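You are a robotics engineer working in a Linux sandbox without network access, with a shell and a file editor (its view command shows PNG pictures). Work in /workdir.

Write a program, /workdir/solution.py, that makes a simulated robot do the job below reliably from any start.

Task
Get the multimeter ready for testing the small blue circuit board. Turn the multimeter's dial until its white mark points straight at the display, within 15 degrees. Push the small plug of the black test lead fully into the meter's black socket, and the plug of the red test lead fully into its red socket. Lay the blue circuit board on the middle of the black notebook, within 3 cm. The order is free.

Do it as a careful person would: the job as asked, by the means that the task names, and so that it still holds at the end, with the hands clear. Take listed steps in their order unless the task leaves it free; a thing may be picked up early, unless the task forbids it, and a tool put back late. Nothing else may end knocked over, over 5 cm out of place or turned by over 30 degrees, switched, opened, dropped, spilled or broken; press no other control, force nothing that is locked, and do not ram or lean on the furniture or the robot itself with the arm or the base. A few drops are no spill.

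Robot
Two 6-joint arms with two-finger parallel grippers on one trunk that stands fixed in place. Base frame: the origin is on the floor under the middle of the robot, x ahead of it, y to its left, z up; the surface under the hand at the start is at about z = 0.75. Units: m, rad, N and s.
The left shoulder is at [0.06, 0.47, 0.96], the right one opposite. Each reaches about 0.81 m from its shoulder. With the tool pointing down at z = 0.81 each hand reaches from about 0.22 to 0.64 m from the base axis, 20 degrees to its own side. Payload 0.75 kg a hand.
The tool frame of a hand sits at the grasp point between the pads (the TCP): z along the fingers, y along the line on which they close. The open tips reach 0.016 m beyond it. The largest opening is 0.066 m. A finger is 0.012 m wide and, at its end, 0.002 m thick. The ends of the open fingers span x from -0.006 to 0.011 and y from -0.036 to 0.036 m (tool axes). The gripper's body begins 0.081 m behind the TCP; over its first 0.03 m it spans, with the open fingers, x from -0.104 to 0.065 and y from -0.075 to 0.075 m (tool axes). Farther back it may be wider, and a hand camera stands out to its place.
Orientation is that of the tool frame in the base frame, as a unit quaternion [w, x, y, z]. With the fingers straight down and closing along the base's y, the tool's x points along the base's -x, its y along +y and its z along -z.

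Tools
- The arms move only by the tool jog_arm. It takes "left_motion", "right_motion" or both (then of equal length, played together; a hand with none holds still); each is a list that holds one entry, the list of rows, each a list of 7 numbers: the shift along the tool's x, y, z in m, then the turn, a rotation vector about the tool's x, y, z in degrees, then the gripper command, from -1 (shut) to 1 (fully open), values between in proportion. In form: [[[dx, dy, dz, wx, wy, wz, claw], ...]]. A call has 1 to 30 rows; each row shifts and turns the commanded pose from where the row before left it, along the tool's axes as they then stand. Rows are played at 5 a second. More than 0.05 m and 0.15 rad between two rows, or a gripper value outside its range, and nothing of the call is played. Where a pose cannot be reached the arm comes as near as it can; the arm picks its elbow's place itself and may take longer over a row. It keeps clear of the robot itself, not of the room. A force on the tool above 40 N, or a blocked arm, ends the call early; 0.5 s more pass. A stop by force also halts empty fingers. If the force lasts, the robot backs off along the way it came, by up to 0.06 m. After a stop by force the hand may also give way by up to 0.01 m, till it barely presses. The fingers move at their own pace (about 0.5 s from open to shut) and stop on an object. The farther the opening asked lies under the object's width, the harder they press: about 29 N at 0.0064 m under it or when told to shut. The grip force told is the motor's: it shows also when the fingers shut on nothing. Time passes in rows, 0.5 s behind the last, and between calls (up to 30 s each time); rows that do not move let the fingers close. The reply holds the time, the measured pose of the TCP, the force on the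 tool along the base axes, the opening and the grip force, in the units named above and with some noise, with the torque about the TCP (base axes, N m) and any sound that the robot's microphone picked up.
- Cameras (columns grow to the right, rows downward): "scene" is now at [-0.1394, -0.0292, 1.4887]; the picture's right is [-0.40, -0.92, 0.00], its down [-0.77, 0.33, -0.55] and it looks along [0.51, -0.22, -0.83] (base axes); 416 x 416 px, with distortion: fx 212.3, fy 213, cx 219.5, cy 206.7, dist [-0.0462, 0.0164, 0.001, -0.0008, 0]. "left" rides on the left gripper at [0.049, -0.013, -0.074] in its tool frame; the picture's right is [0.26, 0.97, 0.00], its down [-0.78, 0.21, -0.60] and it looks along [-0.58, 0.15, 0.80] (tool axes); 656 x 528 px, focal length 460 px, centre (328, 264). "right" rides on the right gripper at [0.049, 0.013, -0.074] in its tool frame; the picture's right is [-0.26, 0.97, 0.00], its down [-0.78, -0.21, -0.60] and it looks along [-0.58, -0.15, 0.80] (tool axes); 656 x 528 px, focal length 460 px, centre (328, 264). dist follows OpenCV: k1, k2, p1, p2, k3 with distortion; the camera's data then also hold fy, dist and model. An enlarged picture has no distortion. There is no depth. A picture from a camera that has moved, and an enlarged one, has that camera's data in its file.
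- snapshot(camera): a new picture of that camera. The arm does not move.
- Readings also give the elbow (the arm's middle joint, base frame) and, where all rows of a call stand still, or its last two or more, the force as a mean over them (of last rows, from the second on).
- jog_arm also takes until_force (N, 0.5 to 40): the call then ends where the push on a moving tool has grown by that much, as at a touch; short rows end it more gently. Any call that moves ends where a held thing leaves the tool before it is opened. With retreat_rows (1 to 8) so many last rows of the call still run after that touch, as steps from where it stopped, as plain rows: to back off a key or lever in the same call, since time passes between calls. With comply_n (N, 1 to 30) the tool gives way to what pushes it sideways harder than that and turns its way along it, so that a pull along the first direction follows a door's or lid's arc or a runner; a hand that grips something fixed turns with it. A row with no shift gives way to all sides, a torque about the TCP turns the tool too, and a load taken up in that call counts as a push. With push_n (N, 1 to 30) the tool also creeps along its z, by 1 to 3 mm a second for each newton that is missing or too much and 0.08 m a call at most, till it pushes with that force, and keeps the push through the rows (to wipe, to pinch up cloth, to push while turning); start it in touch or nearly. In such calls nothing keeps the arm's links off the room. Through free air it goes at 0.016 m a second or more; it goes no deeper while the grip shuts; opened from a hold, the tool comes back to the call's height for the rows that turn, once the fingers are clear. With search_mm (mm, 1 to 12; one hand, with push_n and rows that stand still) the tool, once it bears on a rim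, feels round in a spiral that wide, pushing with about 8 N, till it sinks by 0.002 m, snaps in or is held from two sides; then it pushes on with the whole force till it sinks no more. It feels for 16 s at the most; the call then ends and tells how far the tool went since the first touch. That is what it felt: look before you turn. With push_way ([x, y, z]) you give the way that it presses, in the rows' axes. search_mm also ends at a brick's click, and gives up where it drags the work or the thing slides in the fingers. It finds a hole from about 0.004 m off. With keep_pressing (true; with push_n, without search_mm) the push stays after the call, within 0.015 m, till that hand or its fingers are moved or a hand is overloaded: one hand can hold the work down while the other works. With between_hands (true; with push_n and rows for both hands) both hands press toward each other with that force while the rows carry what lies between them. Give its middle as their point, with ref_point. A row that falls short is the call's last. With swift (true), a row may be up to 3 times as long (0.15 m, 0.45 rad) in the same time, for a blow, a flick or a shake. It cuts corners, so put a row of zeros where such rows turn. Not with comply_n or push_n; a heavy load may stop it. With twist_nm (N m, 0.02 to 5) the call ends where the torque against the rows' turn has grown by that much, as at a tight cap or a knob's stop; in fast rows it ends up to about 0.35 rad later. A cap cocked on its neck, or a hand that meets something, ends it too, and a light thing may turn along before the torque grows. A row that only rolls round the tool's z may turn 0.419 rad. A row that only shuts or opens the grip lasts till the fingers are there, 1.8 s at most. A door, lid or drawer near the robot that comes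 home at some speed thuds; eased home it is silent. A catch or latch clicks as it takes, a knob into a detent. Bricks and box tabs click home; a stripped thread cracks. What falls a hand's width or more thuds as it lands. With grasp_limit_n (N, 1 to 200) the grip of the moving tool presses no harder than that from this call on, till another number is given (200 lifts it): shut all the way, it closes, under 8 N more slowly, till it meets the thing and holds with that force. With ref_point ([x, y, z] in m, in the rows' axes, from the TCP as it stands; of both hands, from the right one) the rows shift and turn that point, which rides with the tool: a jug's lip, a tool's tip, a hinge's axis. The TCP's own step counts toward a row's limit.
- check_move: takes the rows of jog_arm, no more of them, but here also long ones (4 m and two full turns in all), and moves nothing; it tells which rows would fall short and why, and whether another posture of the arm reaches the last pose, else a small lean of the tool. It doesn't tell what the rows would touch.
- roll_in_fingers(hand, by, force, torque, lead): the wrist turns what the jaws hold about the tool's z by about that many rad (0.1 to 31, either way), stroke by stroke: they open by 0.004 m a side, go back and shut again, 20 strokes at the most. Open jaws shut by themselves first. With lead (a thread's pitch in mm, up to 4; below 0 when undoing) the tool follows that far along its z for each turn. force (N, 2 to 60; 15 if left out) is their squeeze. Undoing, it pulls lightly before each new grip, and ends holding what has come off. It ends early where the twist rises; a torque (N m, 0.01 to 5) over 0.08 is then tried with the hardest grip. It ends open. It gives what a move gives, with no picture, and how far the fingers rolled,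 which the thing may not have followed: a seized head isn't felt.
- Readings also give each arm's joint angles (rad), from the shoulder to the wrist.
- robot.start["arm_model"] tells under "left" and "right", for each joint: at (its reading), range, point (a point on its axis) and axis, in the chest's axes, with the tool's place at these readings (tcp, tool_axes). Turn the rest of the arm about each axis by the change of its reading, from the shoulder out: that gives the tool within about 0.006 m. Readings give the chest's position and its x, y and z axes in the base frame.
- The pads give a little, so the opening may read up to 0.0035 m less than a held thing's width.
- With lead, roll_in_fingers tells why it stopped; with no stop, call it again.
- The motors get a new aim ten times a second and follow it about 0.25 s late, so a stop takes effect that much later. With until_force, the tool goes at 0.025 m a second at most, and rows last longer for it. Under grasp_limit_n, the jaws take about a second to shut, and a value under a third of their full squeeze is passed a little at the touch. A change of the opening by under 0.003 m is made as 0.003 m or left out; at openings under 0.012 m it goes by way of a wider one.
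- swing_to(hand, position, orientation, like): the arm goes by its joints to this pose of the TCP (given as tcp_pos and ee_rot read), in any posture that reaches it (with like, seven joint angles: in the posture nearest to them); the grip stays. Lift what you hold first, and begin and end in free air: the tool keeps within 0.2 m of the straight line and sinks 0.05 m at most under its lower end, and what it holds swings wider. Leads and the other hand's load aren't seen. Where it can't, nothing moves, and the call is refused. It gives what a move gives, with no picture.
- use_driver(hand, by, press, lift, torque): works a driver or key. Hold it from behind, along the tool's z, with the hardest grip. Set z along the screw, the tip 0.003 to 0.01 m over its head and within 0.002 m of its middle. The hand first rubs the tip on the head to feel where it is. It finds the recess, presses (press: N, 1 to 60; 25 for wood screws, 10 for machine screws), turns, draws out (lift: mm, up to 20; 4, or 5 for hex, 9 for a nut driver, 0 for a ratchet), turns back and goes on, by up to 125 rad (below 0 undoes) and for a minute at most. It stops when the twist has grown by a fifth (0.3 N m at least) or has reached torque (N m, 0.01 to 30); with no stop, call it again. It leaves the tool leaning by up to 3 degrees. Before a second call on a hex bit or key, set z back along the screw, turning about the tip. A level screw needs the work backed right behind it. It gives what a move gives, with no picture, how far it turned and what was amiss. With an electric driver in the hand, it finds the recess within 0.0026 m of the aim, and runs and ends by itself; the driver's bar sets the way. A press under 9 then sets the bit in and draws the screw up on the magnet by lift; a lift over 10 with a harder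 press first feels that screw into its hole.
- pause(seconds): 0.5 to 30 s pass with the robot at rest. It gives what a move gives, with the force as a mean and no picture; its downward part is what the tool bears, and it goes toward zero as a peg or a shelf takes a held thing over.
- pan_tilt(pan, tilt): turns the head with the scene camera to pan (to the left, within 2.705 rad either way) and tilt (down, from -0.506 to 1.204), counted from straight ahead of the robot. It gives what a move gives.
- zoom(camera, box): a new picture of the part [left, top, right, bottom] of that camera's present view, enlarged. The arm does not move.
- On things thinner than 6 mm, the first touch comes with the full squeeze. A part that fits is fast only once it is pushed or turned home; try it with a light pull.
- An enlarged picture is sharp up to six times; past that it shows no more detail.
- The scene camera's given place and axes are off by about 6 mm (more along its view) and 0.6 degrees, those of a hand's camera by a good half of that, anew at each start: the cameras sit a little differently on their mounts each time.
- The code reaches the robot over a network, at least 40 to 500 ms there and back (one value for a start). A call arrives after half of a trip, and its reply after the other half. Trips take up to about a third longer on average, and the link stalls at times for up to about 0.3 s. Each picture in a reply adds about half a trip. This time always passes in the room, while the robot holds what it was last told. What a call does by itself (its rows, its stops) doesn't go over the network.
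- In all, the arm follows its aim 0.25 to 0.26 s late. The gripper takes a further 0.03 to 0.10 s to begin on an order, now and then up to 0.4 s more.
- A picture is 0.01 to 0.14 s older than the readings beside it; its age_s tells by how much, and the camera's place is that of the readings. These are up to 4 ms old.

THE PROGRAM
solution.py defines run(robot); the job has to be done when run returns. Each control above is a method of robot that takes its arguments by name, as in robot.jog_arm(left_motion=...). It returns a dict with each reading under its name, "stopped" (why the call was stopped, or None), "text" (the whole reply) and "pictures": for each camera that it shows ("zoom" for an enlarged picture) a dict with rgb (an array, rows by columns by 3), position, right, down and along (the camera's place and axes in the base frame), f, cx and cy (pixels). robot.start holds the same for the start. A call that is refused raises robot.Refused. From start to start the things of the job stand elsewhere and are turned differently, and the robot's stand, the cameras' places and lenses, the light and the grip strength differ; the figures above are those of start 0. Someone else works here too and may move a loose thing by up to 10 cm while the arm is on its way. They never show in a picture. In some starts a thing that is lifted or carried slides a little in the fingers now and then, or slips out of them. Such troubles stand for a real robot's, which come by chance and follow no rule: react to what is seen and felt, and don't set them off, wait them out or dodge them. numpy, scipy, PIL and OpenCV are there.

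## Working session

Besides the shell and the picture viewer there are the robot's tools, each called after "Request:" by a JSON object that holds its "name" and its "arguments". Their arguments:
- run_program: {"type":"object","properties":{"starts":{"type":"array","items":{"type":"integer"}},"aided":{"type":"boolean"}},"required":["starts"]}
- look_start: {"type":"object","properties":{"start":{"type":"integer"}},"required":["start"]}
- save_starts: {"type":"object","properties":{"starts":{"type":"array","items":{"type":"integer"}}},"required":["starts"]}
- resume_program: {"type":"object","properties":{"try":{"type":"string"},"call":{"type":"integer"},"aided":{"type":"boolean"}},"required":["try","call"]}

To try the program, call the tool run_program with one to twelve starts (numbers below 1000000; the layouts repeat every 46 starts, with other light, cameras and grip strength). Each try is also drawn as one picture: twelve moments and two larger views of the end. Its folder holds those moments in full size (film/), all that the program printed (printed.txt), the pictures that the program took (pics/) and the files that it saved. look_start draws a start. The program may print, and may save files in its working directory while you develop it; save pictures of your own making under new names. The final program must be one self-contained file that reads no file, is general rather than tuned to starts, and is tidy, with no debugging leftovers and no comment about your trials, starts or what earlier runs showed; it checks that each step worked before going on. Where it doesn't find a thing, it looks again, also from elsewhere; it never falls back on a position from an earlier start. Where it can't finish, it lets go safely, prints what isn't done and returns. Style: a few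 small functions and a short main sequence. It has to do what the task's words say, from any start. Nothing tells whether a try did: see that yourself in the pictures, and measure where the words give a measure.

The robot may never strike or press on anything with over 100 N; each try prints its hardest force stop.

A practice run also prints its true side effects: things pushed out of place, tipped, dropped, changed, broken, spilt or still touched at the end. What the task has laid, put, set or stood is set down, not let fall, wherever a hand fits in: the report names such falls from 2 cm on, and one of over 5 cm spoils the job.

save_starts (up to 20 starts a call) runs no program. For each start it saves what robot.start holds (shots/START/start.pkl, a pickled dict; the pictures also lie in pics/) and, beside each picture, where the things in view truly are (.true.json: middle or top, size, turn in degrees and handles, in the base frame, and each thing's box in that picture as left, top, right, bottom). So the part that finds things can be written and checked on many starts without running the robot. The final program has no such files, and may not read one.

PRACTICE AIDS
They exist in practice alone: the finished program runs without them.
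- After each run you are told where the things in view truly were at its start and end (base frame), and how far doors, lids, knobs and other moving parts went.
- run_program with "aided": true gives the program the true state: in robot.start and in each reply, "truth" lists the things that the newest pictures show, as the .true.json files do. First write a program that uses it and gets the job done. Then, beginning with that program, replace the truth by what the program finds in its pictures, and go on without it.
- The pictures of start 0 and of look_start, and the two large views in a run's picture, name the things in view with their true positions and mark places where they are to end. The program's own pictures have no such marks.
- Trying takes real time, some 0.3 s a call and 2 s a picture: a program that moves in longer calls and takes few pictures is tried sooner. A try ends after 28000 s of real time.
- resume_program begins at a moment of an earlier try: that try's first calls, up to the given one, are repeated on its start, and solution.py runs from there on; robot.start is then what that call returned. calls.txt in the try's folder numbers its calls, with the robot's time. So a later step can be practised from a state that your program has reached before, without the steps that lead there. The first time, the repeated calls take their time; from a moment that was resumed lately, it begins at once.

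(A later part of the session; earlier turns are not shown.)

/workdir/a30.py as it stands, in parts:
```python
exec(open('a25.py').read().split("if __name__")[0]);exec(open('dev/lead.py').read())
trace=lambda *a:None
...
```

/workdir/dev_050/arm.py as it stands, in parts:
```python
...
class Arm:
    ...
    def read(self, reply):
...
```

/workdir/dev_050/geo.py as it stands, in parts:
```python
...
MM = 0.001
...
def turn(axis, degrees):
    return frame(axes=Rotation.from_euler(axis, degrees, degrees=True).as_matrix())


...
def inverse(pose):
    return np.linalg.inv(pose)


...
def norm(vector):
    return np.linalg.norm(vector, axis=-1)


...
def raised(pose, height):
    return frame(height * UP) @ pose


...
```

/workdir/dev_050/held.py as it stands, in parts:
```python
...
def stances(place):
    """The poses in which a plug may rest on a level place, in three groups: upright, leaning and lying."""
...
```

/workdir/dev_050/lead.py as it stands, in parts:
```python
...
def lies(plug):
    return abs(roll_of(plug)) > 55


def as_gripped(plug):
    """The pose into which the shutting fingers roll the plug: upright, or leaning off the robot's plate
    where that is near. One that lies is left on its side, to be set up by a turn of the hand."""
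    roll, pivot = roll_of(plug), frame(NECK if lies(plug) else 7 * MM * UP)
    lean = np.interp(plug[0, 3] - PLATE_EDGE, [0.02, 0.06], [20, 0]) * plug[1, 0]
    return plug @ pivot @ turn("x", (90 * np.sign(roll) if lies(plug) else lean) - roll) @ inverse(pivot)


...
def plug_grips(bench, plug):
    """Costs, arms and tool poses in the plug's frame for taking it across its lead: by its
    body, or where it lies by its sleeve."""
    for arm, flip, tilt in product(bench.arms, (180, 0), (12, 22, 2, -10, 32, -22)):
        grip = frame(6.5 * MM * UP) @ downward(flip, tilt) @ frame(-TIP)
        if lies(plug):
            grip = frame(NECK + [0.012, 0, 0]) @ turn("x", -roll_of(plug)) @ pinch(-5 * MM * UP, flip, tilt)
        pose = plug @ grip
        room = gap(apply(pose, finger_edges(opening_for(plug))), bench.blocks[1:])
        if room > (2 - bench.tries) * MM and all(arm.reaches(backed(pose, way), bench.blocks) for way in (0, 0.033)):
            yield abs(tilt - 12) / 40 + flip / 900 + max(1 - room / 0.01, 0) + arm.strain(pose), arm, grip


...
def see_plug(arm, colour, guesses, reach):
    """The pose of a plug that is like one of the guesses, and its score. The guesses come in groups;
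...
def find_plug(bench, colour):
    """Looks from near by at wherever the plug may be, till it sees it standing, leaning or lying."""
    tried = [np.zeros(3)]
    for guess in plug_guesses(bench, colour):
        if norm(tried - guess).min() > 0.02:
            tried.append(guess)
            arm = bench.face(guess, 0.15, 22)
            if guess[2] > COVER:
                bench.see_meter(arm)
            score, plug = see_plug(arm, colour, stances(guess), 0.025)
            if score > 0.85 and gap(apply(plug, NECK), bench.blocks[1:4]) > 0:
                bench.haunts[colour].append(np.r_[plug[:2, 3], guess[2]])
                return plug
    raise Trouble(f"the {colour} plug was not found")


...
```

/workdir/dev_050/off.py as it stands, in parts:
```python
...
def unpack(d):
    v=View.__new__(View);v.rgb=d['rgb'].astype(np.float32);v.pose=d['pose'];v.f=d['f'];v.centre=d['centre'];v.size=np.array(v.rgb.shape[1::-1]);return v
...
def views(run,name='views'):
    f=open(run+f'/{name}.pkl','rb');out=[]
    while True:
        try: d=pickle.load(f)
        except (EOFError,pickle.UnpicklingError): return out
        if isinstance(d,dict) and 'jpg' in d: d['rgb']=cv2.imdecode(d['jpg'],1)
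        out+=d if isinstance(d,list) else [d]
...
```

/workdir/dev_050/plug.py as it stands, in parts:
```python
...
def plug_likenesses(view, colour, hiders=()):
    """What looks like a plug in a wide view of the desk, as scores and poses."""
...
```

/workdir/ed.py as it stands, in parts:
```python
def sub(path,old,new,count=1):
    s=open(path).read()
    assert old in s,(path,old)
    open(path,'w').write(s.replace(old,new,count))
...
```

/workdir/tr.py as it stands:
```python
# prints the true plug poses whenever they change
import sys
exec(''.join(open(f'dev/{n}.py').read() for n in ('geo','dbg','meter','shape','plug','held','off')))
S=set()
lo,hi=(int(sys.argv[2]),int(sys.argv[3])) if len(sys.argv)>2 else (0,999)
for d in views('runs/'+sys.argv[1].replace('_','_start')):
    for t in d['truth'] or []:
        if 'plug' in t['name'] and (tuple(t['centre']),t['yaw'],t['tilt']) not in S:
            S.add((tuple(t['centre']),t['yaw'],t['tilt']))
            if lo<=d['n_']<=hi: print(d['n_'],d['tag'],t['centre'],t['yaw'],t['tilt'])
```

```bash
cd /workdir && python3 - <<'E'
from ed import *
sub('dev/lead.py','''    return plug @ pivot @ turn("x", (90 * np.sign(roll) if lies(plug) else lean) - roll) @ inverse(pivot)
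''','''    if lies(plug):
        return plug @ pivot @ turn("x", 90 * np.sign(roll) - roll) @ inverse(pivot)
    return raised(plug @ pivot @ turn("x", lean - roll) @ inverse(pivot), -4 * MM * abs(plug[2, 1]))
''')
E
cat dev/shape.py | head -60; cat > a72.py <<'E'
exec(''.join(open(f'dev/{n}.py').read() for n in ('geo','dbg','meter','shape','plug','held','arm','off')))
for run in sys.argv[1:]:
  for d in views('runs/'+run.replace('_','_start')):
    if d['tag']=='survey':
        v=unpack(d)
        for colour in ('black',):
            L=sorted(plug_likenesses(v,colour),key=lambda e:-e[0])[:7]
            print(run,d['n_'],colour,[(round(s,2),*np.int32(p[:2,3]*1e3).tolist()) for s,p in L])
E
python3 a72.py 050_29; python3 tr.py 050_29 | tail -12
```

```text
def ring(radius, level, axis=2, lift=0.0):
    """A circle round the z axis (or, raised by lift, round the x axis), given in mm."""
    x, y = arc(0, 0, radius, 0, 351).T
    points = [x, y, 0 * x + level] if axis == 2 else [0 * x + level, x, y + lift]
    return np.column_stack(points) * MM


def finger_parts(width):
    """The two fingers as convex point sets in the tool's frame."""
    half = width / MM / 2 + 1
    slices = [(-2.3, 7.9, 2.0, 16), (-11.0, 17.9, 18.0, -29)]
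    finger = np.array([[x, half + y, z] for front, back, thick, z in slices
                       for x in (front, back) for y in (0, thick)]) * MM
    return [finger * [1, -1, 1], finger]


def finger_edges(width):
    """Points along the fingers' edges, from their tips to the gripper's body."""
    shares = np.r_[0:0.3:6j, 0.5:2.1:6j][:, None, None]
    return np.vstack([*np.vstack([part[:4] + shares * (part[4:] - part[:4]) for part in finger_parts(width)])])


def hull_of(view, points):
    pixels = view.project(points)
    order = cv2.convexHull(np.float32(pixels), returnPoints=False).ravel()
    return np.r_[order, order[0]], pixels


def covered(view, parts, pixels, margin=0.0):
    """Which pixels lie within the outline of one of the convex parts."""
    inside = np.zeros(pixels.shape[:-1], bool)
    for part in parts:
        order, corners = hull_of(view, part)
        edges = np.diff(corners[order], axis=0)
        normals = edges[:, ::-1] * [1, -1] / (norm(edges)[:, None] + 1e-9)
        inside |= (pixels @ normals.T - np.sum(corners[order[:-1]] * normals, 1)).max(-1) < margin
    return inside


def outline(view, pose, parts, hiders=(), count=60):
    """Points of a body that form its outline in a view, and the outward normals there."""
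    placed = [apply(pose, part) for part in parts]
    points, normals = [], []
    for k, part in enumerate(parts):
        order, corners = hull_of(view, placed[k])
        edges = np.diff(corners[order], axis=0)
        lengths = np.r_[0, np.cumsum(norm(edges))]
        stations = (np.arange(count) + 0.5) / count * lengths[-1]
        edge = edges[np.searchsorted(lengths, stations) - 1]
        on = np.column_stack([np.interp(stations, lengths, column) for column in part[order].T])
        pixels = view.project(apply(pose, on))
        free = ~covered(view, placed[:k] + placed[k + 1:], pixels, 1) & ~covered(view, hiders, pixels, 3)
        free &= ((pixels > 2) & (pixels < view.size - 3)).all(1)
        points.append(on[free])
        normals.append((edge[:, ::-1] * [1, -1] / norm(edge)[:, None])[free])
    return np.vstack(points), np.vstack(normals)


050_29 1 black [(0.67, 337, -73), (0.58, 284, -172), (0.54, 283, -111), (0.52, 318, 161), (0.51, 350, 108), (0.5, 283, -305), (0.48, 480, 186)]
050_29 9 black [(0.67, 337, -73), (0.58, 284, -172), (0.54, 283, -111), (0.53, 318, 161), (0.5, 356, 117), (0.5, 283, -305), (0.5, 347, 133)]
050_29 17 black [(0.71, 338, -70), (0.61, 277, -122), (0.55, 303, -68), (0.52, 318, 161), (0.5, 356, 117), (0.5, 347, 133), (0.48, 283, -305)]
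050_29 21 black [(0.66, 352, -59), (0.64, 271, -99), (0.53, 310, -56), (0.52, 318, 161), (0.51, 356, 117), (0.5, 347, 133), (0.5, 283, -305)]
050_29 25 black [(0.63, 300, -67), (0.58, 380, -41), (0.52, 318, 161), (0.5, 356, 117), (0.5, 347, 133), (0.5, 283, -305), (0.49, 480, 186)]
050_29 29 black [(0.66, 438, -26), (0.62, 400, -35), (0.52, 318, 161), (0.51, 283, -305), (0.5, 356, 117), (0.5, 347, 132), (0.48, 480, 186)]
050_29 30 black [(0.66, 438, -26), (0.62, 400, -35), (0.56, 457, -24), (0.53, 318, 161), (0.51, 283, -305), (0.51, 356, 117), (0.5, 347, 133)]
050_29 32 black [(0.66, 438, -26), (0.62, 400, -35), (0.56, 457, -24), (0.53, 318, 161), (0.51, 283, -305), (0.51, 356, 117), (0.5, 347, 133)]
050_29 54 black [(0.7, 438, -23), (0.62, 401, -31), (0.53, 318, 161), (0.5, 283, -305), (0.5, 346, 133), (0.49, 355, 116), (0.48, 350, 110)]
050_29 57 black [(0.7, 438, -23), (0.61, 401, -31), (0.53, 318, 161), (0.52, 283, -305), (0.5, 346, 133), (0.49, 354, 115), (0.48, 350, 110)]
050_29 61 black [(0.7, 438, -21), (0.62, 469, -22), (0.61, 401, -28), (0.53, 318, 161), (0.51, 283, -305), (0.5, 346, 133), (0.49, 355, 116)]
050_29 65 black [(0.71, 437, -24), (0.61, 464, -24), (0.6, 400, -32), (0.53, 318, 161), (0.5, 283, -305), (0.49, 346, 133), (0.49, 355, 116)]
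050_29 73 black [(0.64, 468, -76), (0.6, 439, -51), (0.53, 318, 161), (0.51, 283, -305), (0.51, 450, -48), (0.49, 346, 133), (0.49, 355, 116)]
050_29 83 black [(0.65, 357, -212), (0.61, 441, -67), (0.53, 318, 161), (0.5, 283, -305), (0.5, 346, 133), (0.49, 355, 116), (0.48, 350, 110)]
050_29 108 black [(0.59, 445, -76), (0.58, 347, -255), (0.53, 318, 161), (0.51, 283, -305), (0.5, 346, 133), (0.49, 355, 116), (0.48, 350, 110)]
050_29 132 black [(0.59, 445, -76), (0.57, 347, -255), (0.53, 318, 161), (0.51, 283, -305), (0.49, 346, 133), (0.48, 355, 116), (0.48, 350, 110)]
050_29 133 black [(0.59, 445, -76), (0.57, 347, -255), (0.53, 318, 161), (0.51, 283, -305), (0.49, 346, 133), (0.49, 355, 116), (0.48, 350, 110)]
050_29 142 black [(0.59, 445, -76), (0.57, 347, -255), (0.53, 318, 161), (0.51, 283, -305), (0.49, 346, 133), (0.48, 355, 116), (0.48, 350, 110)]
050_29 145 black [(0.59, 445, -76), (0.57, 347, -255), (0.53, 318, 161), (0.52, 283, -305), (0.5, 346, 133), (0.49, 355, 116), (0.48, 350, 110)]
050_29 148 black [(0.59, 445, -76), (0.57, 347, -255), (0.53, 318, 161), (0.52, 283, -305), (0.49, 346, 133), (0.49, 355, 116), (0.48, 350, 110)]
050_29 156 black [(0.59, 445, -76), (0.57, 347, -255), (0.53, 318, 161), (0.5, 283, -305), (0.49, 346, 133), (0.49, 355, 116), (0.48, 350, 110)]
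050_29 171 black [(0.59, 445, -76), (0.57, 347, -255), (0.53, 318, 161), (0.51, 283, -305), (0.5, 346, 133), (0.49, 355, 116), (0.48, 350, 110)]
050_29 175 black [(0.59, 445, -76), (0.58, 347, -255), (0.53, 318, 161), (0.52, 283, -305), (0.49, 346, 133), (0.49, 355, 116), (0.48, 350, 110)]
050_29 183 black [(0.59, 445, -76), (0.58, 347, -255), (0.53, 318, 161), (0.5, 283, -305), (0.49, 346, 133), (0.49, 354, 115), (0.48, 350, 110)]
050_29 204 black [(0.59, 445, -76), (0.57, 347, -255), (0.53, 318, 161), (0.51, 283, -305), (0.49, 346, 133), (0.48, 355, 116), (0.48, 350, 110)]
050_29 212 black [(0.59, 445, -76), (0.57, 347, -255), (0.53, 318, 161), (0.5, 283, -305), (0.5, 346, 133), (0.49, 355, 116), (0.48, 350, 110)]
050_29 215 black [(0.59, 445, -76), (0.58, 347, -255), (0.53, 318, 161), (0.5, 283, -305), (0.5, 346, 133), (0.48, 355, 116), (0.48, 350, 110)]
050_29 221 black [(0.59, 445, -76), (0.57, 347, -255), (0.53, 317, 161), (0.51, 283, -305), (0.49, 346, 133), (0.49, 355, 116), (0.48, 350, 110)]
050_29 226 black [(0.59, 445, -76), (0.58, 347, -255), (0.53, 318, 161), (0.5, 283, -305), (0.49, 346, 133), (0.49, 355, 116), (0.48, 350, 110)]
050_29 227 black [(0.59, 445, -76), (0.57, 347, -255), (0.53, 318, 161), (0.5, 346, 133), (0.49, 283, -305), (0.49, 355, 116), (0.48, 350, 110)]
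45 touch [0.278, 0.064, 0.785] -139.0 0
47 held [0.278, 0.064, 0.784] -139.0 0
55 plug [0.408, -0.035, 0.754] -34.0 90
62 plug [0.408, -0.032, 0.754] -33.0 90
66 plug [0.407, -0.036, 0.754] -32.0 90
69 stood [0.456, -0.068, 0.797] -89.0 19
70 stood [0.477, -0.079, 0.759] -97.0 70
71 plug [0.477, -0.079, 0.759] -97.0 71
77 stood [0.366, -0.2, 0.8] -152.0 16
78 stood [0.371, -0.219, 0.754] -154.0 90
101 stood [0.363, -0.242, 0.798] -179.0 19
102 stood [0.362, -0.264, 0.754] -172.0 90
```

```bash
cd /workdir && python3 - <<'E'
from ed import *
sub('dev/lead.py','if norm(tried - guess).min() > 0.02:','if norm(tried - guess).min() > 0.012:')
sub('dev/lead.py','see_plug(arm, colour, stances(guess), 0.025)','see_plug(arm, colour, stances(guess), 0.035 if bench.tries else 0.025)')
E
./mk.sh xlib.py main.py
```

```text
(no output)
```

Request:
{"name": "run_program", "arguments": {"starts": [29,75,73,78,94,102], "aided": true}}

```text
start 29: the program ran to its end; ended at 416 s after 255 calls; force stops 0; side effects: none; picture: runs/052_start29/film.png
truly, at the start (base frame, m): range dial middle [0.29, 0.093, 0.78], turned to 45.0 degrees (shut 0.0, open 270.0); multimeter middle [0.293, 0.096, 0.763], turned -48.0 degrees; salvaged circuit board middle [0.25, -0.046, 0.754], turned -97.0 degrees; notebook middle [0.582, -0.019, 0.756], turned 175.0 degrees; test lead middle [0.371, 0.295, 0.754]; small battery middle [0.461, 0.296, 0.759], turned -87.0 degrees; small battery middle [0.479, 0.238, 0.759], turned -78.0 degrees; spare circuit board middle [0.37, -0.14, 0.754], turned -90.0 degrees; test probe middle [0.352, 0.29, 0.755], turned -90.0 degrees; test probe middle [0.29, -0.16, 0.756], turned -90.0 degrees; small battery middle [0.495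, 0.295, 0.759], turned -91.0 degrees; small battery middle [0.524, 0.239, 0.759], turned -98.0 degrees; battery tray middle [0.51, 0.27, 0.758], turned -88.0 degrees; case screw middle [0.502, 0.157, 0.756], turned 50.0 degrees; small battery middle [0.529, 0.295, 0.759], turned -95.0 degrees; case screw middle [0.516, 0.147, 0.756], turned -50.0 degrees
truly, at the end (base frame, m): range dial middle [0.288, 0.094, 0.78], turned to 135.0 degrees (shut 0.0, open 270.0); test lead plug middle [0.259, 0.047, 0.784], turned 58.0 degrees; multimeter middle [0.291, 0.097, 0.763], turned -48.0 degrees; test lead plug middle [0.277, 0.065, 0.784], turned -139.0 degrees; salvaged circuit board middle [0.574, -0.011, 0.767], turned 134.0 degrees; notebook middle [0.58, -0.02, 0.756], turned 175.0 degrees; steel parts dish middle [0.3, -0.38, 0.771], turned -90.0 degrees; test lead middle [0.345, 0.272, 0.756]; test probe middle [0.352, 0.29, 0.755], turned -90.0 degrees; test probe middle [0.292, -0.16, 0.755], turned -93.0 degrees; ruler middle [0.426, -0.26, 0.751], turned -90.0 degrees; small battery middle [0.461, 0.296, 0.759], turned -87.0 degrees; spare circuit board middle [0.37, -0.14, 0.754], turned -90.0 degrees; power resistor middle [0.486, -0.308, 0.758], turned -84.0 degrees; small battery middle [0.479, 0.238, 0.759], turned -78.0 degrees; small battery middle [0.495, 0.295, 0.759], turned -91.0 degrees
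truly, parts that move: range dial turns from 0 (shut) to 270 (open) degrees: 45 at the start, 44.3 to 135.3 on the way, 135 at the end
Trouble: the right arm was stopped: stopped in row 5 (right hand): the held thing left the tool; the commanded pose is now the measured one.
All done.
STOP right [-1.1 -3.1 -0.9] 0.119 stopped in row 5 (right ha
PLAN red 0.0 left flip 0 tilt 12 swing 0
PUSH left 0.112 10 True
PLAN black 0.41 right flip 180 tilt 12 swing 15
PUSH right 0.078 10 True

start 75: the program ran to its end; ended at 645 s after 312 calls; force stops 0; side effects: meter was pushed out of place; picture: runs/052_start75/film.png
truly, at the start (base frame, m): range dial middle [0.29, 0.093, 0.78], turned to 45.0 degrees (shut 0.0, open 270.0); multimeter middle [0.293, 0.096, 0.763], turned -48.0 degrees; test lead plug middle [0.369, 0.184, 0.757], turned -175.0 degrees; salvaged circuit board middle [0.25, -0.046, 0.754], turned -97.0 degrees; notebook middle [0.582, -0.019, 0.756], turned 175.0 degrees; spare circuit board middle [0.37, -0.14, 0.754], turned -90.0 degrees; test probe middle [0.291, -0.16, 0.756], turned -90.0 degrees; test lead middle [0.371, 0.295, 0.754]; test probe middle [0.352, 0.29, 0.755], turned -90.0 degrees; small battery middle [0.479, 0.238, 0.759], turned -78.0 degrees; small battery middle [0.461, 0.296, 0.759], turned -87.0 degrees; case screw middle [0.502, 0.158, 0.756], turned 50.0 degrees; small battery middle [0.495, 0.295, 0.759], turned -91.0 degrees; case screw middle [0.516, 0.147, 0.756], turned -50.0 degrees; small battery middle [0.524, 0.239, 0.759], turned -98.0 degrees; battery tray middle [0.51, 0.27, 0.758], turned -88.0 degrees
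truly, at the end (base frame, m): range dial middle [0.355, 0.078, 0.78], turned to 135.0 degrees (shut 0.0, open 270.0); test lead plug middle [0.327, 0.03, 0.784], turned 58.0 degrees; multimeter middle [0.358, 0.081, 0.763], turned -46.0 degrees; test lead plug middle [0.344, 0.049, 0.784], turned -123.0 degrees; salvaged circuit board middle [0.563, -0.022, 0.767], turned -137.0 degrees; notebook middle [0.572, -0.025, 0.756], turned 178.0 degrees; steel parts dish middle [0.3, -0.38, 0.771], turned -90.0 degrees; test probe middle [0.352, 0.29, 0.755], turned -90.0 degrees; test lead middle [0.362, 0.277, 0.757]; test probe middle [0.288, -0.159, 0.755], turned -96.0 degrees; ruler middle [0.426, -0.26, 0.751], turned -90.0 degrees; spare circuit board middle [0.37, -0.14, 0.754], turned -90.0 degrees; power resistor middle [0.486, -0.308, 0.758], turned -84.0 degrees; small battery middle [0.479, 0.238, 0.759], turned -78.0 degrees; small battery middle [0.495, 0.295, 0.759], turned -91.0 degrees; glass fuse middle [0.492, -0.202, 0.757], turned -98.0 degrees
truly, parts that move: range dial turns from 0 (shut) to 270 (open) degrees: 45 at the start, 44.2 to 135.1 on the way, 135 at the end
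All done.
SWING right [ -2.  11.  -9. -24.  -4.  27.] [-3. -4. -6. -4.
PLAN black 0.39 right flip 180 tilt 12 swing 15
PUSH right 0.083 34 False
STOPOVER [330.  20. 750.] yaw -120.0 z [0. 0. 1.]
SWING right [  2.   9. -38.  -1.  19.  -2.] [  1.  -7. -11. 
PUSH left 0.093 38 False
PLAN red 0.21 left flip 180 tilt 12 swing 15
PUSH left 0.096 18 True

start 73: the program ran to its end; ended at 395 s after 209 calls; force stops 0; side effects: none; picture: runs/052_start73/film.png
truly, at the start (base frame, m): range dial middle [0.418, -0.029, 0.78], turned to 45.0 degrees (shut 0.0, open 270.0); multimeter middle [0.422, -0.028, 0.763], turned -81.0 degrees; salvaged circuit board middle [0.32, -0.13, 0.754], turned -160.0 degrees; notebook middle [0.61, -0.116, 0.756], turned 93.0 degrees; test lead middle [0.341, 0.137, 0.752]; test probe middle [0.402, 0.19, 0.755], turned -90.0 degrees; test lead middle [0.243, -0.083, 0.743]; ruler middle [0.476, -0.36, 0.751], turned -90.0 degrees; small battery middle [0.529, 0.138, 0.759], turned -78.0 degrees; case screw middle [0.552, 0.057, 0.756], turned 50.0 degrees; case screw middle [0.566, 0.047, 0.756], turned -50.0 degrees; power resistor middle [0.536, -0.408, 0.758], turned -84.0 degrees; spare circuit board middle [0.42, -0.24, 0.754], turned -90.0 degrees; glass fuse middle [0.542, -0.303, 0.757], turned -98.0 degrees; small battery middle [0.511, 0.196, 0.759], turned -87.0 degrees; screw tray middle [0.575, 0.05, 0.756], turned -94.0 degrees
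truly, at the end (base frame, m): range dial middle [0.42, -0.029, 0.78], turned to 135.0 degrees (shut 0.0, open 270.0); test lead plug middle [0.369, -0.051, 0.784], turned 9.0 degrees; multimeter middle [0.423, -0.028, 0.763], turned -81.0 degrees; test lead plug middle [0.389, -0.054, 0.784], turned 99.0 degrees; salvaged circuit board middle [0.606, -0.113, 0.767], turned -147.0 degrees; notebook middle [0.61, -0.116, 0.756], turned 93.0 degrees; test probe middle [0.339, -0.275, 0.755], turned -120.0 degrees; steel parts dish middle [0.35, -0.48, 0.771], turned -90.0 degrees; spare circuit board middle [0.42, -0.24, 0.754], turned -90.0 degrees; test probe middle [0.402, 0.19, 0.755], turned -90.0 degrees; test lead middle [0.352, 0.129, 0.755]; ruler middle [0.476, -0.36, 0.751], turned -90.0 degrees; test lead middle [0.266, -0.065, 0.743]; small battery middle [0.511, 0.196, 0.759], turned -87.0 degrees; glass fuse middle [0.542, -0.303, 0.757], turned -98.0 degrees; small battery middle [0.545, 0.195, 0.759], turned -91.0 degrees
truly, parts that move: range dial turns from 0 (shut) to 270 (open) degrees: 45 at the start, 44.3 to 135 on the way, 135 at the end
All done.
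PLAN red 1.34 right flip 180 tilt 12 swing -90
PUSH right 0.08 6 True
PLAN black 0.43 right flip 180 tilt 12 swing 0
PUSH right 0.091 10 True

start 78: the program ran to its end; ended at 740 s after 319 calls; force stops 1, the hardest at 48 N; side effects: meter was pushed out of place; picture: runs/052_start78/film.png
truly, at the start (base frame, m): range dial middle [0.371, 0.037, 0.78], turned to 45.0 degrees (shut 0.0, open 270.0); test lead plug middle [0.436, -0.148, 0.757], turned 33.0 degrees; multimeter middle [0.37, 0.033, 0.763], turned 162.0 degrees; salvaged circuit board middle [0.445, -0.091, 0.754], turned 40.0 degrees; notebook middle [0.646, -0.135, 0.756], turned -178.0 degrees; test lead middle [0.344, 0.171, 0.756]; test probe middle [0.402, 0.19, 0.755], turned -90.0 degrees; test lead middle [0.278, -0.046, 0.747]; small battery middle [0.529, 0.138, 0.759], turned -78.0 degrees; small battery middle [0.511, 0.196, 0.759], turned -87.0 degrees; case screw middle [0.552, 0.058, 0.756], turned 50.0 degrees; case screw middle [0.566, 0.047, 0.756], turned -50.0 degrees; small battery middle [0.545, 0.195, 0.759], turned -91.0 degrees; test probe middle [0.342, -0.26, 0.755], turned -90.0 degrees; small battery middle [0.574, 0.139, 0.759], turned -98.0 degrees; battery tray middle [0.56, 0.17, 0.758], turned -88.0 degrees
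truly, at the end (base frame, m): range dial middle [0.226, 0.004, 0.781], turned to 135.0 degrees (shut 0.0, open 270.0); test lead plug middle [0.252, -0.045, 0.785], turned 106.0 degrees; multimeter middle [0.225, 0.008, 0.765], turned 14.0 degrees; test lead plug middle [0.25, -0.021, 0.786], turned -120.0 degrees; salvaged circuit board middle [0.639, -0.139, 0.767], turned 29.0 degrees; notebook middle [0.642, -0.137, 0.756], turned -179.0 degrees; test probe middle [0.338, -0.26, 0.755], turned -90.0 degrees; test lead middle [0.324, 0.19, 0.755]; steel parts dish middle [0.35, -0.48, 0.771], turned -90.0 degrees; spare circuit board middle [0.42, -0.24, 0.754], turned -90.0 degrees; test probe middle [0.402, 0.19, 0.755], turned -90.0 degrees; ruler middle [0.476, -0.36, 0.751], turned -90.0 degrees; small battery middle [0.511, 0.196, 0.759], turned -87.0 degrees; glass fuse middle [0.542, -0.302, 0.757], turned -98.0 degrees; power resistor middle [0.536, -0.408, 0.758], turned -84.0 degrees; test lead middle [0.289, 0.009, 0.762]
truly, parts that move: range dial turns from 0 (shut) to 270 (open) degrees: 45 at the start, 44 to 135 on the way, 135 at the end
Trouble: the left arm was stopped: stopped in row 7 (left hand): the force on the tool passed its limit at 48 N (the readings are from after the stop); the commanded pose is now the measured one.
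All done.
SWING right [ -1.   8. -13. -33. -10.  21.] [ -1.  -5. -11. 
PLAN red 0.65 left flip 0 tilt -10 swing -45
PUSH left 0.088 18 True
PLAN black 0.0 right flip 0 tilt 12 swing None
STOPOVER [270. -60. 750.] yaw -150.0 z [0. 0. 1.]
PLAN black 2.81 left flip 0 tilt 12 swing -90
PUSH left 0.125 34 False
STOPOVER [330. 200. 750.] yaw -120.0 z [0. 0. 1.]
STOP left [0.3 1.5 4.4] 0.213 stopped in row 7 (left hand): 
SWING left [  -3.   27. -118.   16.  122.  -16.] [ -2.  -5. 
PLAN black 2.14 left flip 0 tilt 12 swing 0
PUSH left 0.068 14 True

start 94: the program ran to its end; ended at 2297 s after 717 calls; force stops 0; side effects: none; picture: runs/052_start94/film.png
truly, at the start (base frame, m): range dial middle [0.366, -0.05, 0.78], turned to 45.0 degrees (shut 0.0, open 270.0); multimeter middle [0.37, -0.05, 0.763], turned -90.0 degrees; salvaged circuit board middle [0.346, -0.128, 0.754], turned 168.0 degrees; notebook middle [0.603, -0.176, 0.756], turned -180.0 degrees; spare circuit board middle [0.37, -0.29, 0.754], turned -90.0 degrees; test probe middle [0.288, -0.31, 0.755], turned -90.0 degrees; ruler middle [0.426, -0.41, 0.751], turned -90.0 degrees; glass fuse middle [0.492, -0.353, 0.757], turned -98.0 degrees; test lead middle [0.279, -0.054, 0.754]; blown fuse middle [0.532, -0.354, 0.757], turned -88.0 degrees; test lead middle [0.297, 0.144, 0.752]; power resistor middle [0.486, -0.458, 0.758], turned -84.0 degrees; test probe middle [0.352, 0.14, 0.755], turned -90.0 degrees; parts tray middle [0.535, -0.42, 0.758], turned -92.0 degrees; steel parts dish middle [0.3, -0.53, 0.771], turned -90.0 degrees; glass fuse middle [0.572, -0.355, 0.757], turned -78.0 degrees
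truly, at the end (base frame, m): range dial middle [0.364, -0.051, 0.78], turned to 135.0 degrees (shut 0.0, open 270.0); test lead plug middle [0.349, -0.264, 0.759], turned 21.0 degrees; multimeter middle [0.368, -0.051, 0.763], turned -89.0 degrees; test lead plug middle [0.33, -0.06, 0.784], turned -88.0 degrees; salvaged circuit board middle [0.6, -0.168, 0.767], turned 121.0 degrees; notebook middle [0.603, -0.176, 0.756], turned -180.0 degrees; test probe middle [0.286, -0.31, 0.755], turned -91.0 degrees; spare circuit board middle [0.37, -0.29, 0.754], turned -90.0 degrees; test lead middle [0.304, 0.141, 0.755]; test probe middle [0.352, 0.14, 0.755], turned -90.0 degrees; ruler middle [0.426, -0.41, 0.751], turned -90.0 degrees; steel parts dish middle [0.3, -0.53, 0.771], turned -90.0 degrees; test lead middle [0.284, -0.104, 0.754]; glass fuse middle [0.492, -0.353, 0.757], turned -98.0 degrees; plastic jug middle [0.384, 0.587, 0.818], turned -10.0 degrees; computer tower middle [0.601, 0.367, 0.935], turned -90.0 degrees
truly, parts that move: range dial turns from 0 (shut) to 270 (open) degrees: 45 at the start, 44.2 to 135 on the way, 135 at the end; computer power button slides from 0 (shut) to 2 (open) mm: -0 at the start, -0 to -0 on the way, -0 at the end
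Trouble: the black plug was not found.
Trouble: there is no room for a plug.
Trouble: there is no room for a plug.
Trouble: there is no room for a plug.
Trouble: there is no room for a plug.
Trouble: there is no room for a plug.
Trouble: the black plug is out of reach.
Trouble: the black plug is not where it was seen.
Trouble: there is no room for a plug.
Trouble: there is no room for a plug.
Not done: the black plug.
PLAN red 1.28 right flip 180 tilt 12 swing 90
PUSH right 0.072 14 True
PLAN black 0.0 right flip 348 tilt 0 swing LYING
STOPOVER [ 410. -240.  790.] yaw -150.0 z [ 0.155 -0.268  0.
PLAN black 0.0 right flip 348 tilt 0 swing LYING
STOPOVER [ 410. -240.  790.] yaw -150.0 z [ 0.155 -0.268  0.
PLAN black 0.2 right flip 192 tilt 0 swing LYING
STOPOVER [ 410. -240.  790.] yaw -120.0 z [ 0.268 -0.155  0.
PLAN black 0.0 right flip 348 tilt 0 swing LYING
STOPOVER [ 270. -240.  790.] yaw 30.0 z [-0.155  0.268  0.95
PLAN black 0.85 right flip 22 tilt 0 swing LYING
PLAN black 0.55 right flip 10 tilt 0 swi

start 102: the program ran to its end; ended at 503 s after 245 calls; force stops 0; side effects: none; picture: runs/052_start102/film.png
truly, at the start (base frame, m): range dial middle [0.432, -0.008, 0.78], turned to 45.0 degrees (shut 0.0, open 270.0); multimeter middle [0.428, -0.008, 0.763], turned 91.0 degrees; salvaged circuit board middle [0.356, -0.157, 0.754], turned -37.0 degrees; notebook middle [0.647, -0.083, 0.756], turned -91.0 degrees; test lead middle [0.315, 0.203, 0.754]; test probe middle [0.398, 0.19, 0.755], turned -90.0 degrees; test probe middle [0.342, -0.26, 0.755], turned -89.0 degrees; test lead middle [0.248, 0.033, 0.73]; small battery middle [0.511, 0.196, 0.759], turned -87.0 degrees; spare circuit board middle [0.42, -0.24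, 0.754], turned -90.0 degrees; small battery middle [0.529, 0.138, 0.759], turned -78.0 degrees; small battery middle [0.545, 0.195, 0.759], turned -91.0 degrees; battery tray middle [0.56, 0.17, 0.758], turned -88.0 degrees; case screw middle [0.552, 0.057, 0.756], turned 50.0 degrees; small battery middle [0.574, 0.139, 0.759], turned -98.0 degrees; small battery middle [0.579, 0.195, 0.759], turned -95.0 degrees
truly, at the end (base frame, m): range dial middle [0.426, -0.01, 0.78], turned to 135.0 degrees (shut 0.0, open 270.0); test lead plug middle [0.473, 0.013, 0.784], turned -88.0 degrees; multimeter middle [0.422, -0.01, 0.763], turned 94.0 degrees; test lead plug middle [0.453, 0.005, 0.784], turned 13.0 degrees; salvaged circuit board middle [0.647, -0.079, 0.767], turned -56.0 degrees; notebook middle [0.646, -0.083, 0.756], turned -91.0 degrees; test probe middle [0.338, -0.257, 0.755], turned -90.0 degrees; steel parts dish middle [0.35, -0.48, 0.771], turned -90.0 degrees; test probe middle [0.398, 0.19, 0.755], turned -90.0 degrees; spare circuit board middle [0.42, -0.24, 0.754], turned -90.0 degrees; test lead middle [0.391, 0.124, 0.764]; ruler middle [0.476, -0.36, 0.751], turned -90.0 degrees; small battery middle [0.511, 0.196, 0.759], turned -87.0 degrees; glass fuse middle [0.542, -0.303, 0.757], turned -98.0 degrees; power resistor middle [0.536, -0.408, 0.758], turned -84.0 degrees; small battery middle [0.545, 0.195, 0.759], turned -91.0 degrees
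truly, parts that move: range dial turns from 0 (shut) to 270 (open) degrees: 45 at the start, 45 to 135.2 on the way, 135 at the end
All done.
PLAN black 1.92 left flip 180 tilt 22 swing 90
PUSH left 0.029 18 True
PLAN red 0.0 left flip 0 tilt 12 swing None
STOPOVER [330. -20. 750.] yaw -120.0 z [0. 0. 1.]
PLAN red 1.22 right flip 180 tilt 22 swing 15
PUSH right 0.018 14 True
```

```bash
cd /workdir && cat > tm.py <<'E'
# prints the true meter pose whenever it changes
import sys
exec(''.join(open(f'dev/{n}.py').read() for n in ('geo','dbg','meter','shape','plug','held','off')))
last=None
for d in views('runs/'+sys.argv[1].replace('_','_start')):
    for t in d['truth'] or []:
        if t['name']=='multimeter':
            now=np.r_[np.multiply(t['centre'],1e3),t['yaw']]
            if last is None or abs(now-last).max()>1.5: print(d['n_'],d['tag'],now,t['tilt']);last=now
E
python3 tm.py 052_75; python3 tm.py 052_78; grep -n "" runs/052_start75/log.txt | awk '/PLAN black/{f=1} f' | cut -c1-170 | sed -n '14,125p'
```

```text
2 sight [293.  96. 763. -48.] 0
38 held [292.  93. 770. -48.] 1
40 stood [366.  80. 763. -45.] 0
62 touch [365.  80. 763. -47.] 0
64 sight [361.  83. 763. -46.] 0
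76 touch [359.  80. 763. -47.] 0
2 sight [370.  33. 763. 162.] 0
32 touch [369.  30. 763. 163.] 0
56 held [370.  30. 776. 163.] 0
59 plug [225.   8. 765.  16.] 2
76 touch [225.   8. 765.  14.] 2
133:plug shut None [335.3 -79.2 772.1] yaw 143.9 z [ 0.317 -0.226 -0.921] [ 7.9 17.7 -1.7] [-0.3, 0.17, -0.2] 0.0078 31.2 []
134:see held 1.63 [ 0.7 -0.8  0.2 -2.2 -0.9 -0.3] 0.0078
135:keep 29 held
136:  travel right 0.81 [274.4  45.2 825.6] yaw -123.7 z [ 0.122  0.184 -0.975]
137:see held 1.1 [ 0.4  0.   0.2 -1.9 -0.9 -1.8] 0.0078
138:keep 30 held
139:sight 34 [285.   88.  775.7] yaw -48.8 z [-0.002  0.009  1.   ]
140:keep 31 sight
141:   glide [ 0.2 -1.  -1.3] [ 3.2 -1.6 -9.3 -0.2  2.5 -2.8]
142:   glide [-1.2 -2.7 -3.8] [ 2.6 -6.2 -7.3 -2.5 -2.2 -3.9]
143:   nudge [1.3 2.8 3.8] [-0.2 -0.1 -1.7] [  1.4 -47.   -6.9   0.9  -0.9  -6.1]
144:see held 1.23 [-0.5  0.3 -0.4 -1.   0.4 -0.7] 0.0078
145:keep 32 held
146:glimpse 22 22 [ 0.2  0.2 -0.3  0.  -0.  -0. ]
147:keep 33 sight
148:  over [ 0.3 -0.6  9.4  0.   0.5  0. ]
149:   nudge [ 0.7 -0.1 -3.4] [-0.4  0.9  0.7] [-0.8 -5.2 -9.1 -0.2  1.1 -9.9]
150:see held 1.4 [ 0.   0.   0.  -0.8  0.  -0.8] 0.0078
151:keep 34 held
152:glimpse 22 20 [-0.  -0.2 -0.2  0.   0.  -0. ]
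153:keep 35 sight
154:  over [-0.1 -1.1  6.8  0.2  0.7  0.2]
155:   nudge [ 0.9 -0.7 -3.3] [0.8 0.1 1.3] [ -0.8  -3.7  -7.3  -0.1  -3.6 -10.3]
156:   nudge [-0.8 -0.1 -1.3] [0.4 1.3 1.1] [ -0.9  -1.9  -8.    0.1   2.4 -10.4]
157:   nudge [-0.4 -1.3 -1.1] [-0.5 -0.  -0.8] [-0.9 -3.  -8.8 -2.3  3.9 -4.4]
158:   nudge [0.5 0.  0.8] [-0.6 -1.  -0.6] [ -1.5 -44.   -8.   -1.8  -1.9  -8.9]
159:   nudge [ 0.6  1.  -1.9] [0.7 0.4 0.9] [ -1.4  -1.9  -9.3   1.1   1.4 -13.7]
160:  press 6 [ 0.3 -0.1  1.4] [ 3.6 10.9 10.7] False
161:keep 36 touch
162:keep 37 touchm
163:  press 10 [ 0.1 -0.2  0.4] [ 1.4  5.3 12.5] False
164:  press 14 [-0.  -0.6  0.4] [-0.9  0.6 12.8] False
165:  press 18 [-0.1 -0.8  0.3] [-0.4  1.4 14.9] False
166:  press 22 [-0.1 -0.9  0.2] [ 1.4  9.5 20.2] False
167:  press 26 [-0.1 -0.9  0.1] [ 1.4 10.6 24.1] False
168:  press 30 [-0.4 -1.2 -1.9] [ 2.9 12.9 25.1] False
169:  press 34 [-0.4 -1.5 -2.1] [-6.7 -7.8 25.1] False
170:PUSH right 0.083 34 False
171:   glide [-1.4 -1.9 -5.9] [ -3.6 -53.4 -12.8   3.4  -3.2 -15.3]
172:   nudge [1.4 2.  5.9] [-0.8 -0.4 -5.1] [ -3.6 -51.9 -11.8   0.2   0.5 -13.2]
173:   nudge [0.8 0.4 5.1] [-0.2 -0.9 -4.6] [ -3.5 -50.4 -12.1   0.5   3.9  -3.3]
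174:   nudge [0.2 0.9 4.6] [-0.5 -1.5 -4.4] [ -3.  -49.9 -12.1  -1.1   3.   -4.3]
175:   nudge [0.5 1.5 4.4] [-0.4 -1.9 -4.1] [ -2.5 -48.8 -12.8  -1.1   0.9  -6.3]
176:see held 1.21 [ 0.5  0.1  2.9  0.3 -1.4 -1.7] 0.0078
177:keep 38 held
178:glimpse 0 19 [-0. -0.  0.  0.  0. -0.]
179:keep 39 sight
180:  over [ 2.7  0.4 10.6  0.5 -2.   0.6]
181:STOPOVER [330.  20. 750.] yaw -120.0 z [0. 0. 1.]
182:  travel right 0.84 [330.   19.2 788.2] yaw -120.0 z [ 0.125  0.217 -0.968]
183:   glide [ 2.3  8.4 20.8] [-4.6 32.1 -6.6 -1.3  0.  -4.6]
184:   nudge [ -2.3  -8.4 -20.8] [ 2.3  8.5 20.6] [ -7.   32.6  -1.3  -5.4   3.5 -11.5]
185:   nudge [ -2.3  -8.5 -20.6] [ 2.5  8.4 20.6] [-9.7 37.1 -1.  -7.6 13.5 -7.6]
186:   nudge [ -2.5  -8.4 -20.6] [ 2.7  6.5 20.6] [-10.7  36.    3.8  -8.8   9.2 -12.1]
187:   nudge [ -2.7  -6.5 -20.6] [ 2.8  6.2 20.5] [-12.1  38.2   3.8  -6.9  10.6 -10.1]
188:   glide [ 4.5  9.  26.6] [-4.2 43.8  9.6  0.4 -1.2 -7. ]
189:plug stood None [334.1  27.7 793.7] yaw -119.4 z [ 0.148  0.25  -0.957] [ 1.9  5.2 26.3] [-0.47, 0.2, 0.08] 0.0078 31.2 []
190:keep 40 stood
191:   glide [-1.2 -3.1 -6.6] [  0.7 -45.5  -5.4   5.1   0.   -8.6]
192:keep 41 stood
193:  travel right 0.81 [ 250. -320. 1000.] yaw -135.0 z [ 0.  0. -1.]
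194:  travel left 0.81 [323.1   7.9 814.4] yaw 175.6 z [-0.044  0.075 -0.996]
195:see plug black 0.66 [349.   39.5 751.2] yaw -154.4 z [0.239 0.374 0.896] 14
196:see plug black 0.63 [351.7  38.2 751.5] yaw -137.1 z [-0.009  0.49   0.872] 21
197:see plug black 0.76 [326.5  27.5 755.7] yaw 41.5 z [ 0.631 -0.752  0.193] 79
198:keep 42 plug
199:  travel left 0.81 [ 250.  320. 1000.] yaw 135.0 z [ 0. -0. -1.]
200:  travel right 0.81 [345.6 -68.2 813.9] yaw -125.9 z [-0.201 -0.277 -0.94 ]
201:SWING right [  2.   9. -38.  -1.  19.  -2.] [  1.  -7. -11.   0.   3.   2.] None
202:see plug black 0.06 [ 350.  -115.9  749.7] yaw -9.7 z [0.042 0.125 0.991] -7
203:see plug black 0.14 [ 351.5 -106.6  755.8] yaw -1.1 z [-0.013 -0.863  0.506] 60
204:see plug black 0.1 [ 351.6 -107.5  753.9] yaw 5.1 z [ 0.037 -0.933  0.357] 69
205:keep 43 plug
206:  travel right 0.81 [ 250. -320. 1000.] yaw -135.0 z [ 0.  0. -1.]
207:keep 44 survey
208:guess 0.59 [ 276.  -174.3  750. ] yaw -100.0 z [0. 0. 1.]
209:  travel right 0.81 [ 271.7 -173.   815.7] yaw -126.1 z [-0.051 -0.07  -0.996]
210:see plug black 0.59 [ 288.2 -131.   749.7] yaw 81.0 z [-0.272 -0.025  0.962] -15
211:see plug black 0.59 [ 288.  -131.3  750.2] yaw 81.1 z [-0.274 -0.026  0.961] -15
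212:see plug black 0.45 [ 274.9 -136.   755.6] yaw -97.3 z [ 0.938 -0.132  0.32 ] -71
213:keep 45 plug
214:guess 0.54 [ 279.9 -113.   750. ] yaw 80.0 z [0. 0. 1.]
215:guess 0.48 [422.7  94.6 750. ] yaw 60.0 z [0. 0. 1.]
216:  travel right 0.81 [ 250. -320. 1000.] yaw -135.0 z [ 0.  0. -1.]
217:  travel left 0.81 [269.1  38.9 838.4] yaw 116.4 z [-0.152  0.306 -0.94 ]
218:sight 24 [360.5  76.9 775.5] yaw -45.3 z [-0.001 -0.004  1.   ]
219:keep 46 sight
220:see plug black 0.46 [296.7  59.  775.5] yaw -49.7 z [-0.217 -0.063  0.974] 12
221:see plug black 0.51 [299.8  61.9 779.2] yaw -57.1 z [-0.493 -0.261  0.83 ] 34
222:see plug black 0.61 [305.7  64.4 783.7] yaw -54.4 z [-0.807 -0.586  0.067] 86
223:keep 47 plug
224:  travel left 0.81 [259.2  60.7 838.5] yaw 58.9 z [-0.148  0.308 -0.94 ]
225:sight 20 [360.4  77.9 776.4] yaw -45.4 z [ 0.006 -0.015  1.   ]
226:keep 48 sight
227:see plug black 0.1 [204.8  42.  775.8] yaw -48.6 z [0.033 0.094 0.995] -5
228:see plug black 0.1 [200.   47.3 778.7] yaw -52.1 z [ 0.451 -0.299  0.841] -10
229:see plug black 0.07 [210.7  48.8 780.4] yaw -50.9 z [-0.749 -0.611  0.256] 75
230:keep 49 plug
231:  travel left 0.81 [291.8  79.9 840.2] yaw 121.3 z [-0.045  0.074 -0.996]
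232:sight 36 [360.   77.4 775.5] yaw -45.5 z [ 0.004 -0.     1.   ]
233:keep 50 sight
234:see plug black 0.48 [301.4  59.6 773.5] yaw -51.5 z [ 0.068 -0.028  0.997] -2
235:see plug black 0.59 [298.5  63.2 779.4] yaw 42.7 z [-0.471  0.577  0.667] -48
236:see plug black 0.41 [310.   98.1 778.1] yaw 40.6 z [ 0.587 -0.702  0.405] 66
237:keep 51 plug
238:  travel left 0.81 [276.  98. 840.] yaw 120.7 z [-0.045  0.075 -0.996]
239:sight 34 [359.9  77.8 775.6] yaw -45.5 z [0.005 0.    1.   ]
240:keep 52 sight
241:see plug black 0.49 [297.   65.6 772.7] yaw -52.2 z [-0.044  0.057  0.997] 0
242:see plug black 0.57 [296.1  66.8 780. ] yaw 37.3 z [-0.498  0.648  0.576] -55
243:see plug black 0.55 [298.1  63.9 783. ] yaw 34.1 z [-0.558  0.829  0.029] -88
244:keep 53 plug
```

```bash
cd /workdir && grep -n "HEARD" runs/052_start75/log.txt; head -3 runs/052_start75/calls.txt | cut -c1-250; grep -n -i "heard\|snap\b" runs/052_start75/calls.txt | cut -c1-200 | head; python3 tr.py 052_75 28 42; echo; grep -n "" runs/052_start78/log.txt | awk '/PLAN black 2.81/{f=1} f' | cut -c1-170 | sed -n '12,75p'; python3 tr.py 052_78 45 60
```

```text
35:HEARD ['heard: click, click']
345:HEARD ['heard: snap']
1 3.3 s jog_arm
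2 7.5 s jog_arm
3 8.7 s pan_tilt
29 held [0.338, -0.08, 0.78] -35.0 11
30 held [0.275, 0.041, 0.819] 56.0 2
32 held [0.259, 0.045, 0.793] 56.0 2
34 held [0.259, 0.046, 0.791] 56.0 2
35 sight [0.259, 0.046, 0.79] 56.0 1
36 touch [0.259, 0.045, 0.785] 57.0 1
38 held [0.259, 0.043, 0.793] 56.0 1
40 stood [0.336, 0.029, 0.784] 59.0 0
41 stood [0.335, 0.028, 0.784] 59.0 0

201:   nudge [-0.6 -2.5  4.3] [ 0.8  1.7 -3.5] [  1.5 -33.1   2.8  12.4  -1.7  -8.6]
202:   nudge [-0.8 -1.7  3.5] [-1.4  0.2 -1.2] [  1.5 -37.1   6.5   6.6  -6.5   0. ]
203:   nudge [ 1.4 -0.2  1.2] [-0.2  0.3 -1.3] [  1.4 -29.2   1.9   6.7  -1.6  -2.4]
204:plug shut None [272.3 -58.9 772.7] yaw 33.0 z [ 0.018  0.009 -1.   ] [  8.5 -22.9   0.4] [0.37, 0.03, -0.01] 0.0078 33.4 []
205:see held 1.0 [-2.4 -0.2  0.   1.8 -0.5  0.3] 0.0078
206:keep 47 held
207:  travel left 0.84 [382.3  87.5 825.6] yaw 163.4 z [ 0.196 -0.061 -0.979]
208:see held 1.67 [ 0.2  0.  -0.3  1.6 -0.  -1.1] 0.0078
209:keep 48 held
210:sight 19 [378.8  38.5 776.1] yaw 163.3 z [0.006 0.002 1.   ]
211:keep 49 sight
212:   glide [ 3.3 -2.   3.7] [ 0.4 13.1  9.7  1.1 -5.2 -7.8]
213:   glide [-0.2 -1.4  0.9] [ 2.  14.2  6.8  1.7 -3.  -4.7]
214:see held 1.77 [-0.  -0.  -0.   1.4  0.  -2.4] 0.0078
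215:keep 50 held
216:glimpse 15 23 [ 0.2  0.   0.   0.   0.1 -0.1]
217:keep 51 sight
218:  over [ 0.6 -1.2 11.6  0.  -0.1 -0.3]
219:   nudge [-0.2  1.3 -5.6] [-0.5  0.1  0.2] [ 1.4 14.3  6.6  1.9 -3.1 -7.9]
220:see held 1.51 [ 0.1 -0.1 -0.1  0.9 -0.2 -2.2] 0.0078
221:keep 52 held
222:glimpse 12 22 [ 0.2 -0.1 -0.1 -0.1 -0.1  0.1]
223:keep 53 sight
224:  over [-0.1  0.2  6.1  0.4 -0.  -0.3]
225:   nudge [ 0.  -0.2 -2.6] [-1.3  0.8 -0.7] [ 0.7 13.9  4.8  1.5 -5.8 -5.5]
226:   nudge [ 1.3 -0.8  0.7] [-0.9  0.  -1.3] [ 0.9 11.7  6.3 -4.5 -9.2 -1. ]
227:   nudge [ 0.9 -0.   1.3] [ 1.  -0.4  0.8] [  0.6 -23.3   4.9   0.6  -4.7  -7.4]
228:   nudge [-1.   0.4 -0.8] [-0.1 -0.4 -0.3] [ 1.7 14.7  3.9 -4.5 -0.9  3.5]
229:   nudge [ 0.1  0.4 -2.2] [0.2 0.  0.6] [-0.3 16.1  2.9  3.1 -0.7 -9.6]
230:  press 6 [-0.2  0.2  1.2] [ 3.3 -3.8 10.4] False
231:keep 54 touch
232:keep 55 touchm
233:  press 10 [-0.4  0.6  0.7] [ 3.7 -5.  12.4] False
234:  press 14 [-0.4  0.6  0.7] [ 4.9 -2.  16.3] False
235:  press 18 [-0.4  0.6  0.6] [ 6.  -3.3 20.4] False
236:  press 22 [-0.4  0.6  0.6] [10.1 -8.1 24.8] False
237:  press 26 [-0.4  0.5  0.5] [ 6.5 -1.  27.5] False
238:  press 30 [-0.8  0.8 -0.3] [ 9.2 -4.1 29.4] False
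239:  press 34 [-1.   0.6 -2.1] [12.  -8.5 30.7] False
240:PUSH left 0.125 34 False
241:   glide [-1.9  1.1 -4.3] [ -2.  -32.4  -2.9   0.2  -5.1  -4.1]
242:   nudge [ 2.  -1.2  4.2] [ 1.  -1.   2.6] [ -1.5 -27.7  -2.2   0.4  -3.6  -8.5]
243:   nudge [-1.   1.  -2.6] [0.8 0.1 0.3] [-0.5 12.3 -1.8  1.8 -2.7 -5.8]
244:see held 0.96 [ 0.1 -0.5  3.1 -1.  -0.6 -2.2] 0.0078
245:keep 56 held
246:glimpse 0 24 [ 0.  0.  0. -0. -0.  0.]
247:keep 57 sight
248:  over [ 1.1 -0.2 14.3  0.2 -0.6 -0.3]
249:STOPOVER [330. 200. 750.] yaw -120.0 z [0. 0. 1.]
250:  travel left 0.84 [329.7 197.9 788.7] yaw 60.0 z [-0.097 -0.168 -0.981]
251:STOP left [0.3 1.5 4.4] 0.213 stopped in row 7 (left hand): the force on the tool passed its limit at 48 N (the readings are from after the stop); the commanded pose 
252:TROUBLE the left arm was stopped: stopped in row 7 (left hand): the force on the tool passed its limit at 48 N (the readings are from after the stop); the commanded p
253:  travel left 0.81 [272.2 -58.1 785.8] yaw 33.0 z [ 0.017  0.012 -1.   ]
254:HEARD ['heard: pop']
255:   glide [ 6.1 -7.1 22.9] [  6.3  51.1   5.   13.5 -10.9  -2.4]
256:HEARD ['heard: snap']
257:HEARD ['heard: pop']
258:   glide [-2.  -0.8 -4.5] [  -1.8   26.6 -118.4   18.1  114.3  -20.6]
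259:SWING left [  -3.   27. -118.   16.  122.  -16.] [ -2.  -5. -19.   3.  -2.  -2.] None
260:  travel left 0.81 [ 250.  320. 1000.] yaw 135.0 z [ 0. -0. -1.]
261:keep 58 survey
262:meter 0.4 [241.5   4.1 776. ] yaw 15.0 z [0. 0. 1.] [(array([0.42, 0.28]), array([0.9 , 0.58]))]
263:  travel left 0.81 [337.2 194.4 815.2] yaw 79.7 z [-0.061  0.062 -0.996]
264:see plug black 0.19 [330.5 147.2 751.4] yaw -146.7 z [0.092 0.223 0.971] 8
47 held [0.258, -0.058, 0.777] 32.0 13
48 held [0.375, 0.078, 0.815] 161.0 1
49 sight [0.375, 0.078, 0.814] 161.0 1
50 held [0.377, 0.08, 0.795] 161.0 1
51 sight [0.377, 0.081, 0.795] 161.0 1
52 held [0.377, 0.082, 0.79] 161.0 1
53 sight [0.376, 0.082, 0.789] 161.0 1
54 touch [0.377, 0.082, 0.785] 161.0 1
54 touch [0.362, 0.068, 0.784] 28.0 0
55 touchm [0.376, 0.082, 0.784] 161.0 0
56 held [0.378, 0.082, 0.797] 161.0 0
56 held [0.363, 0.068, 0.797] 29.0 0
59 plug [0.248, -0.046, 0.784] 8.0 22
59 plug [0.251, -0.02, 0.786] -118.0 2
```

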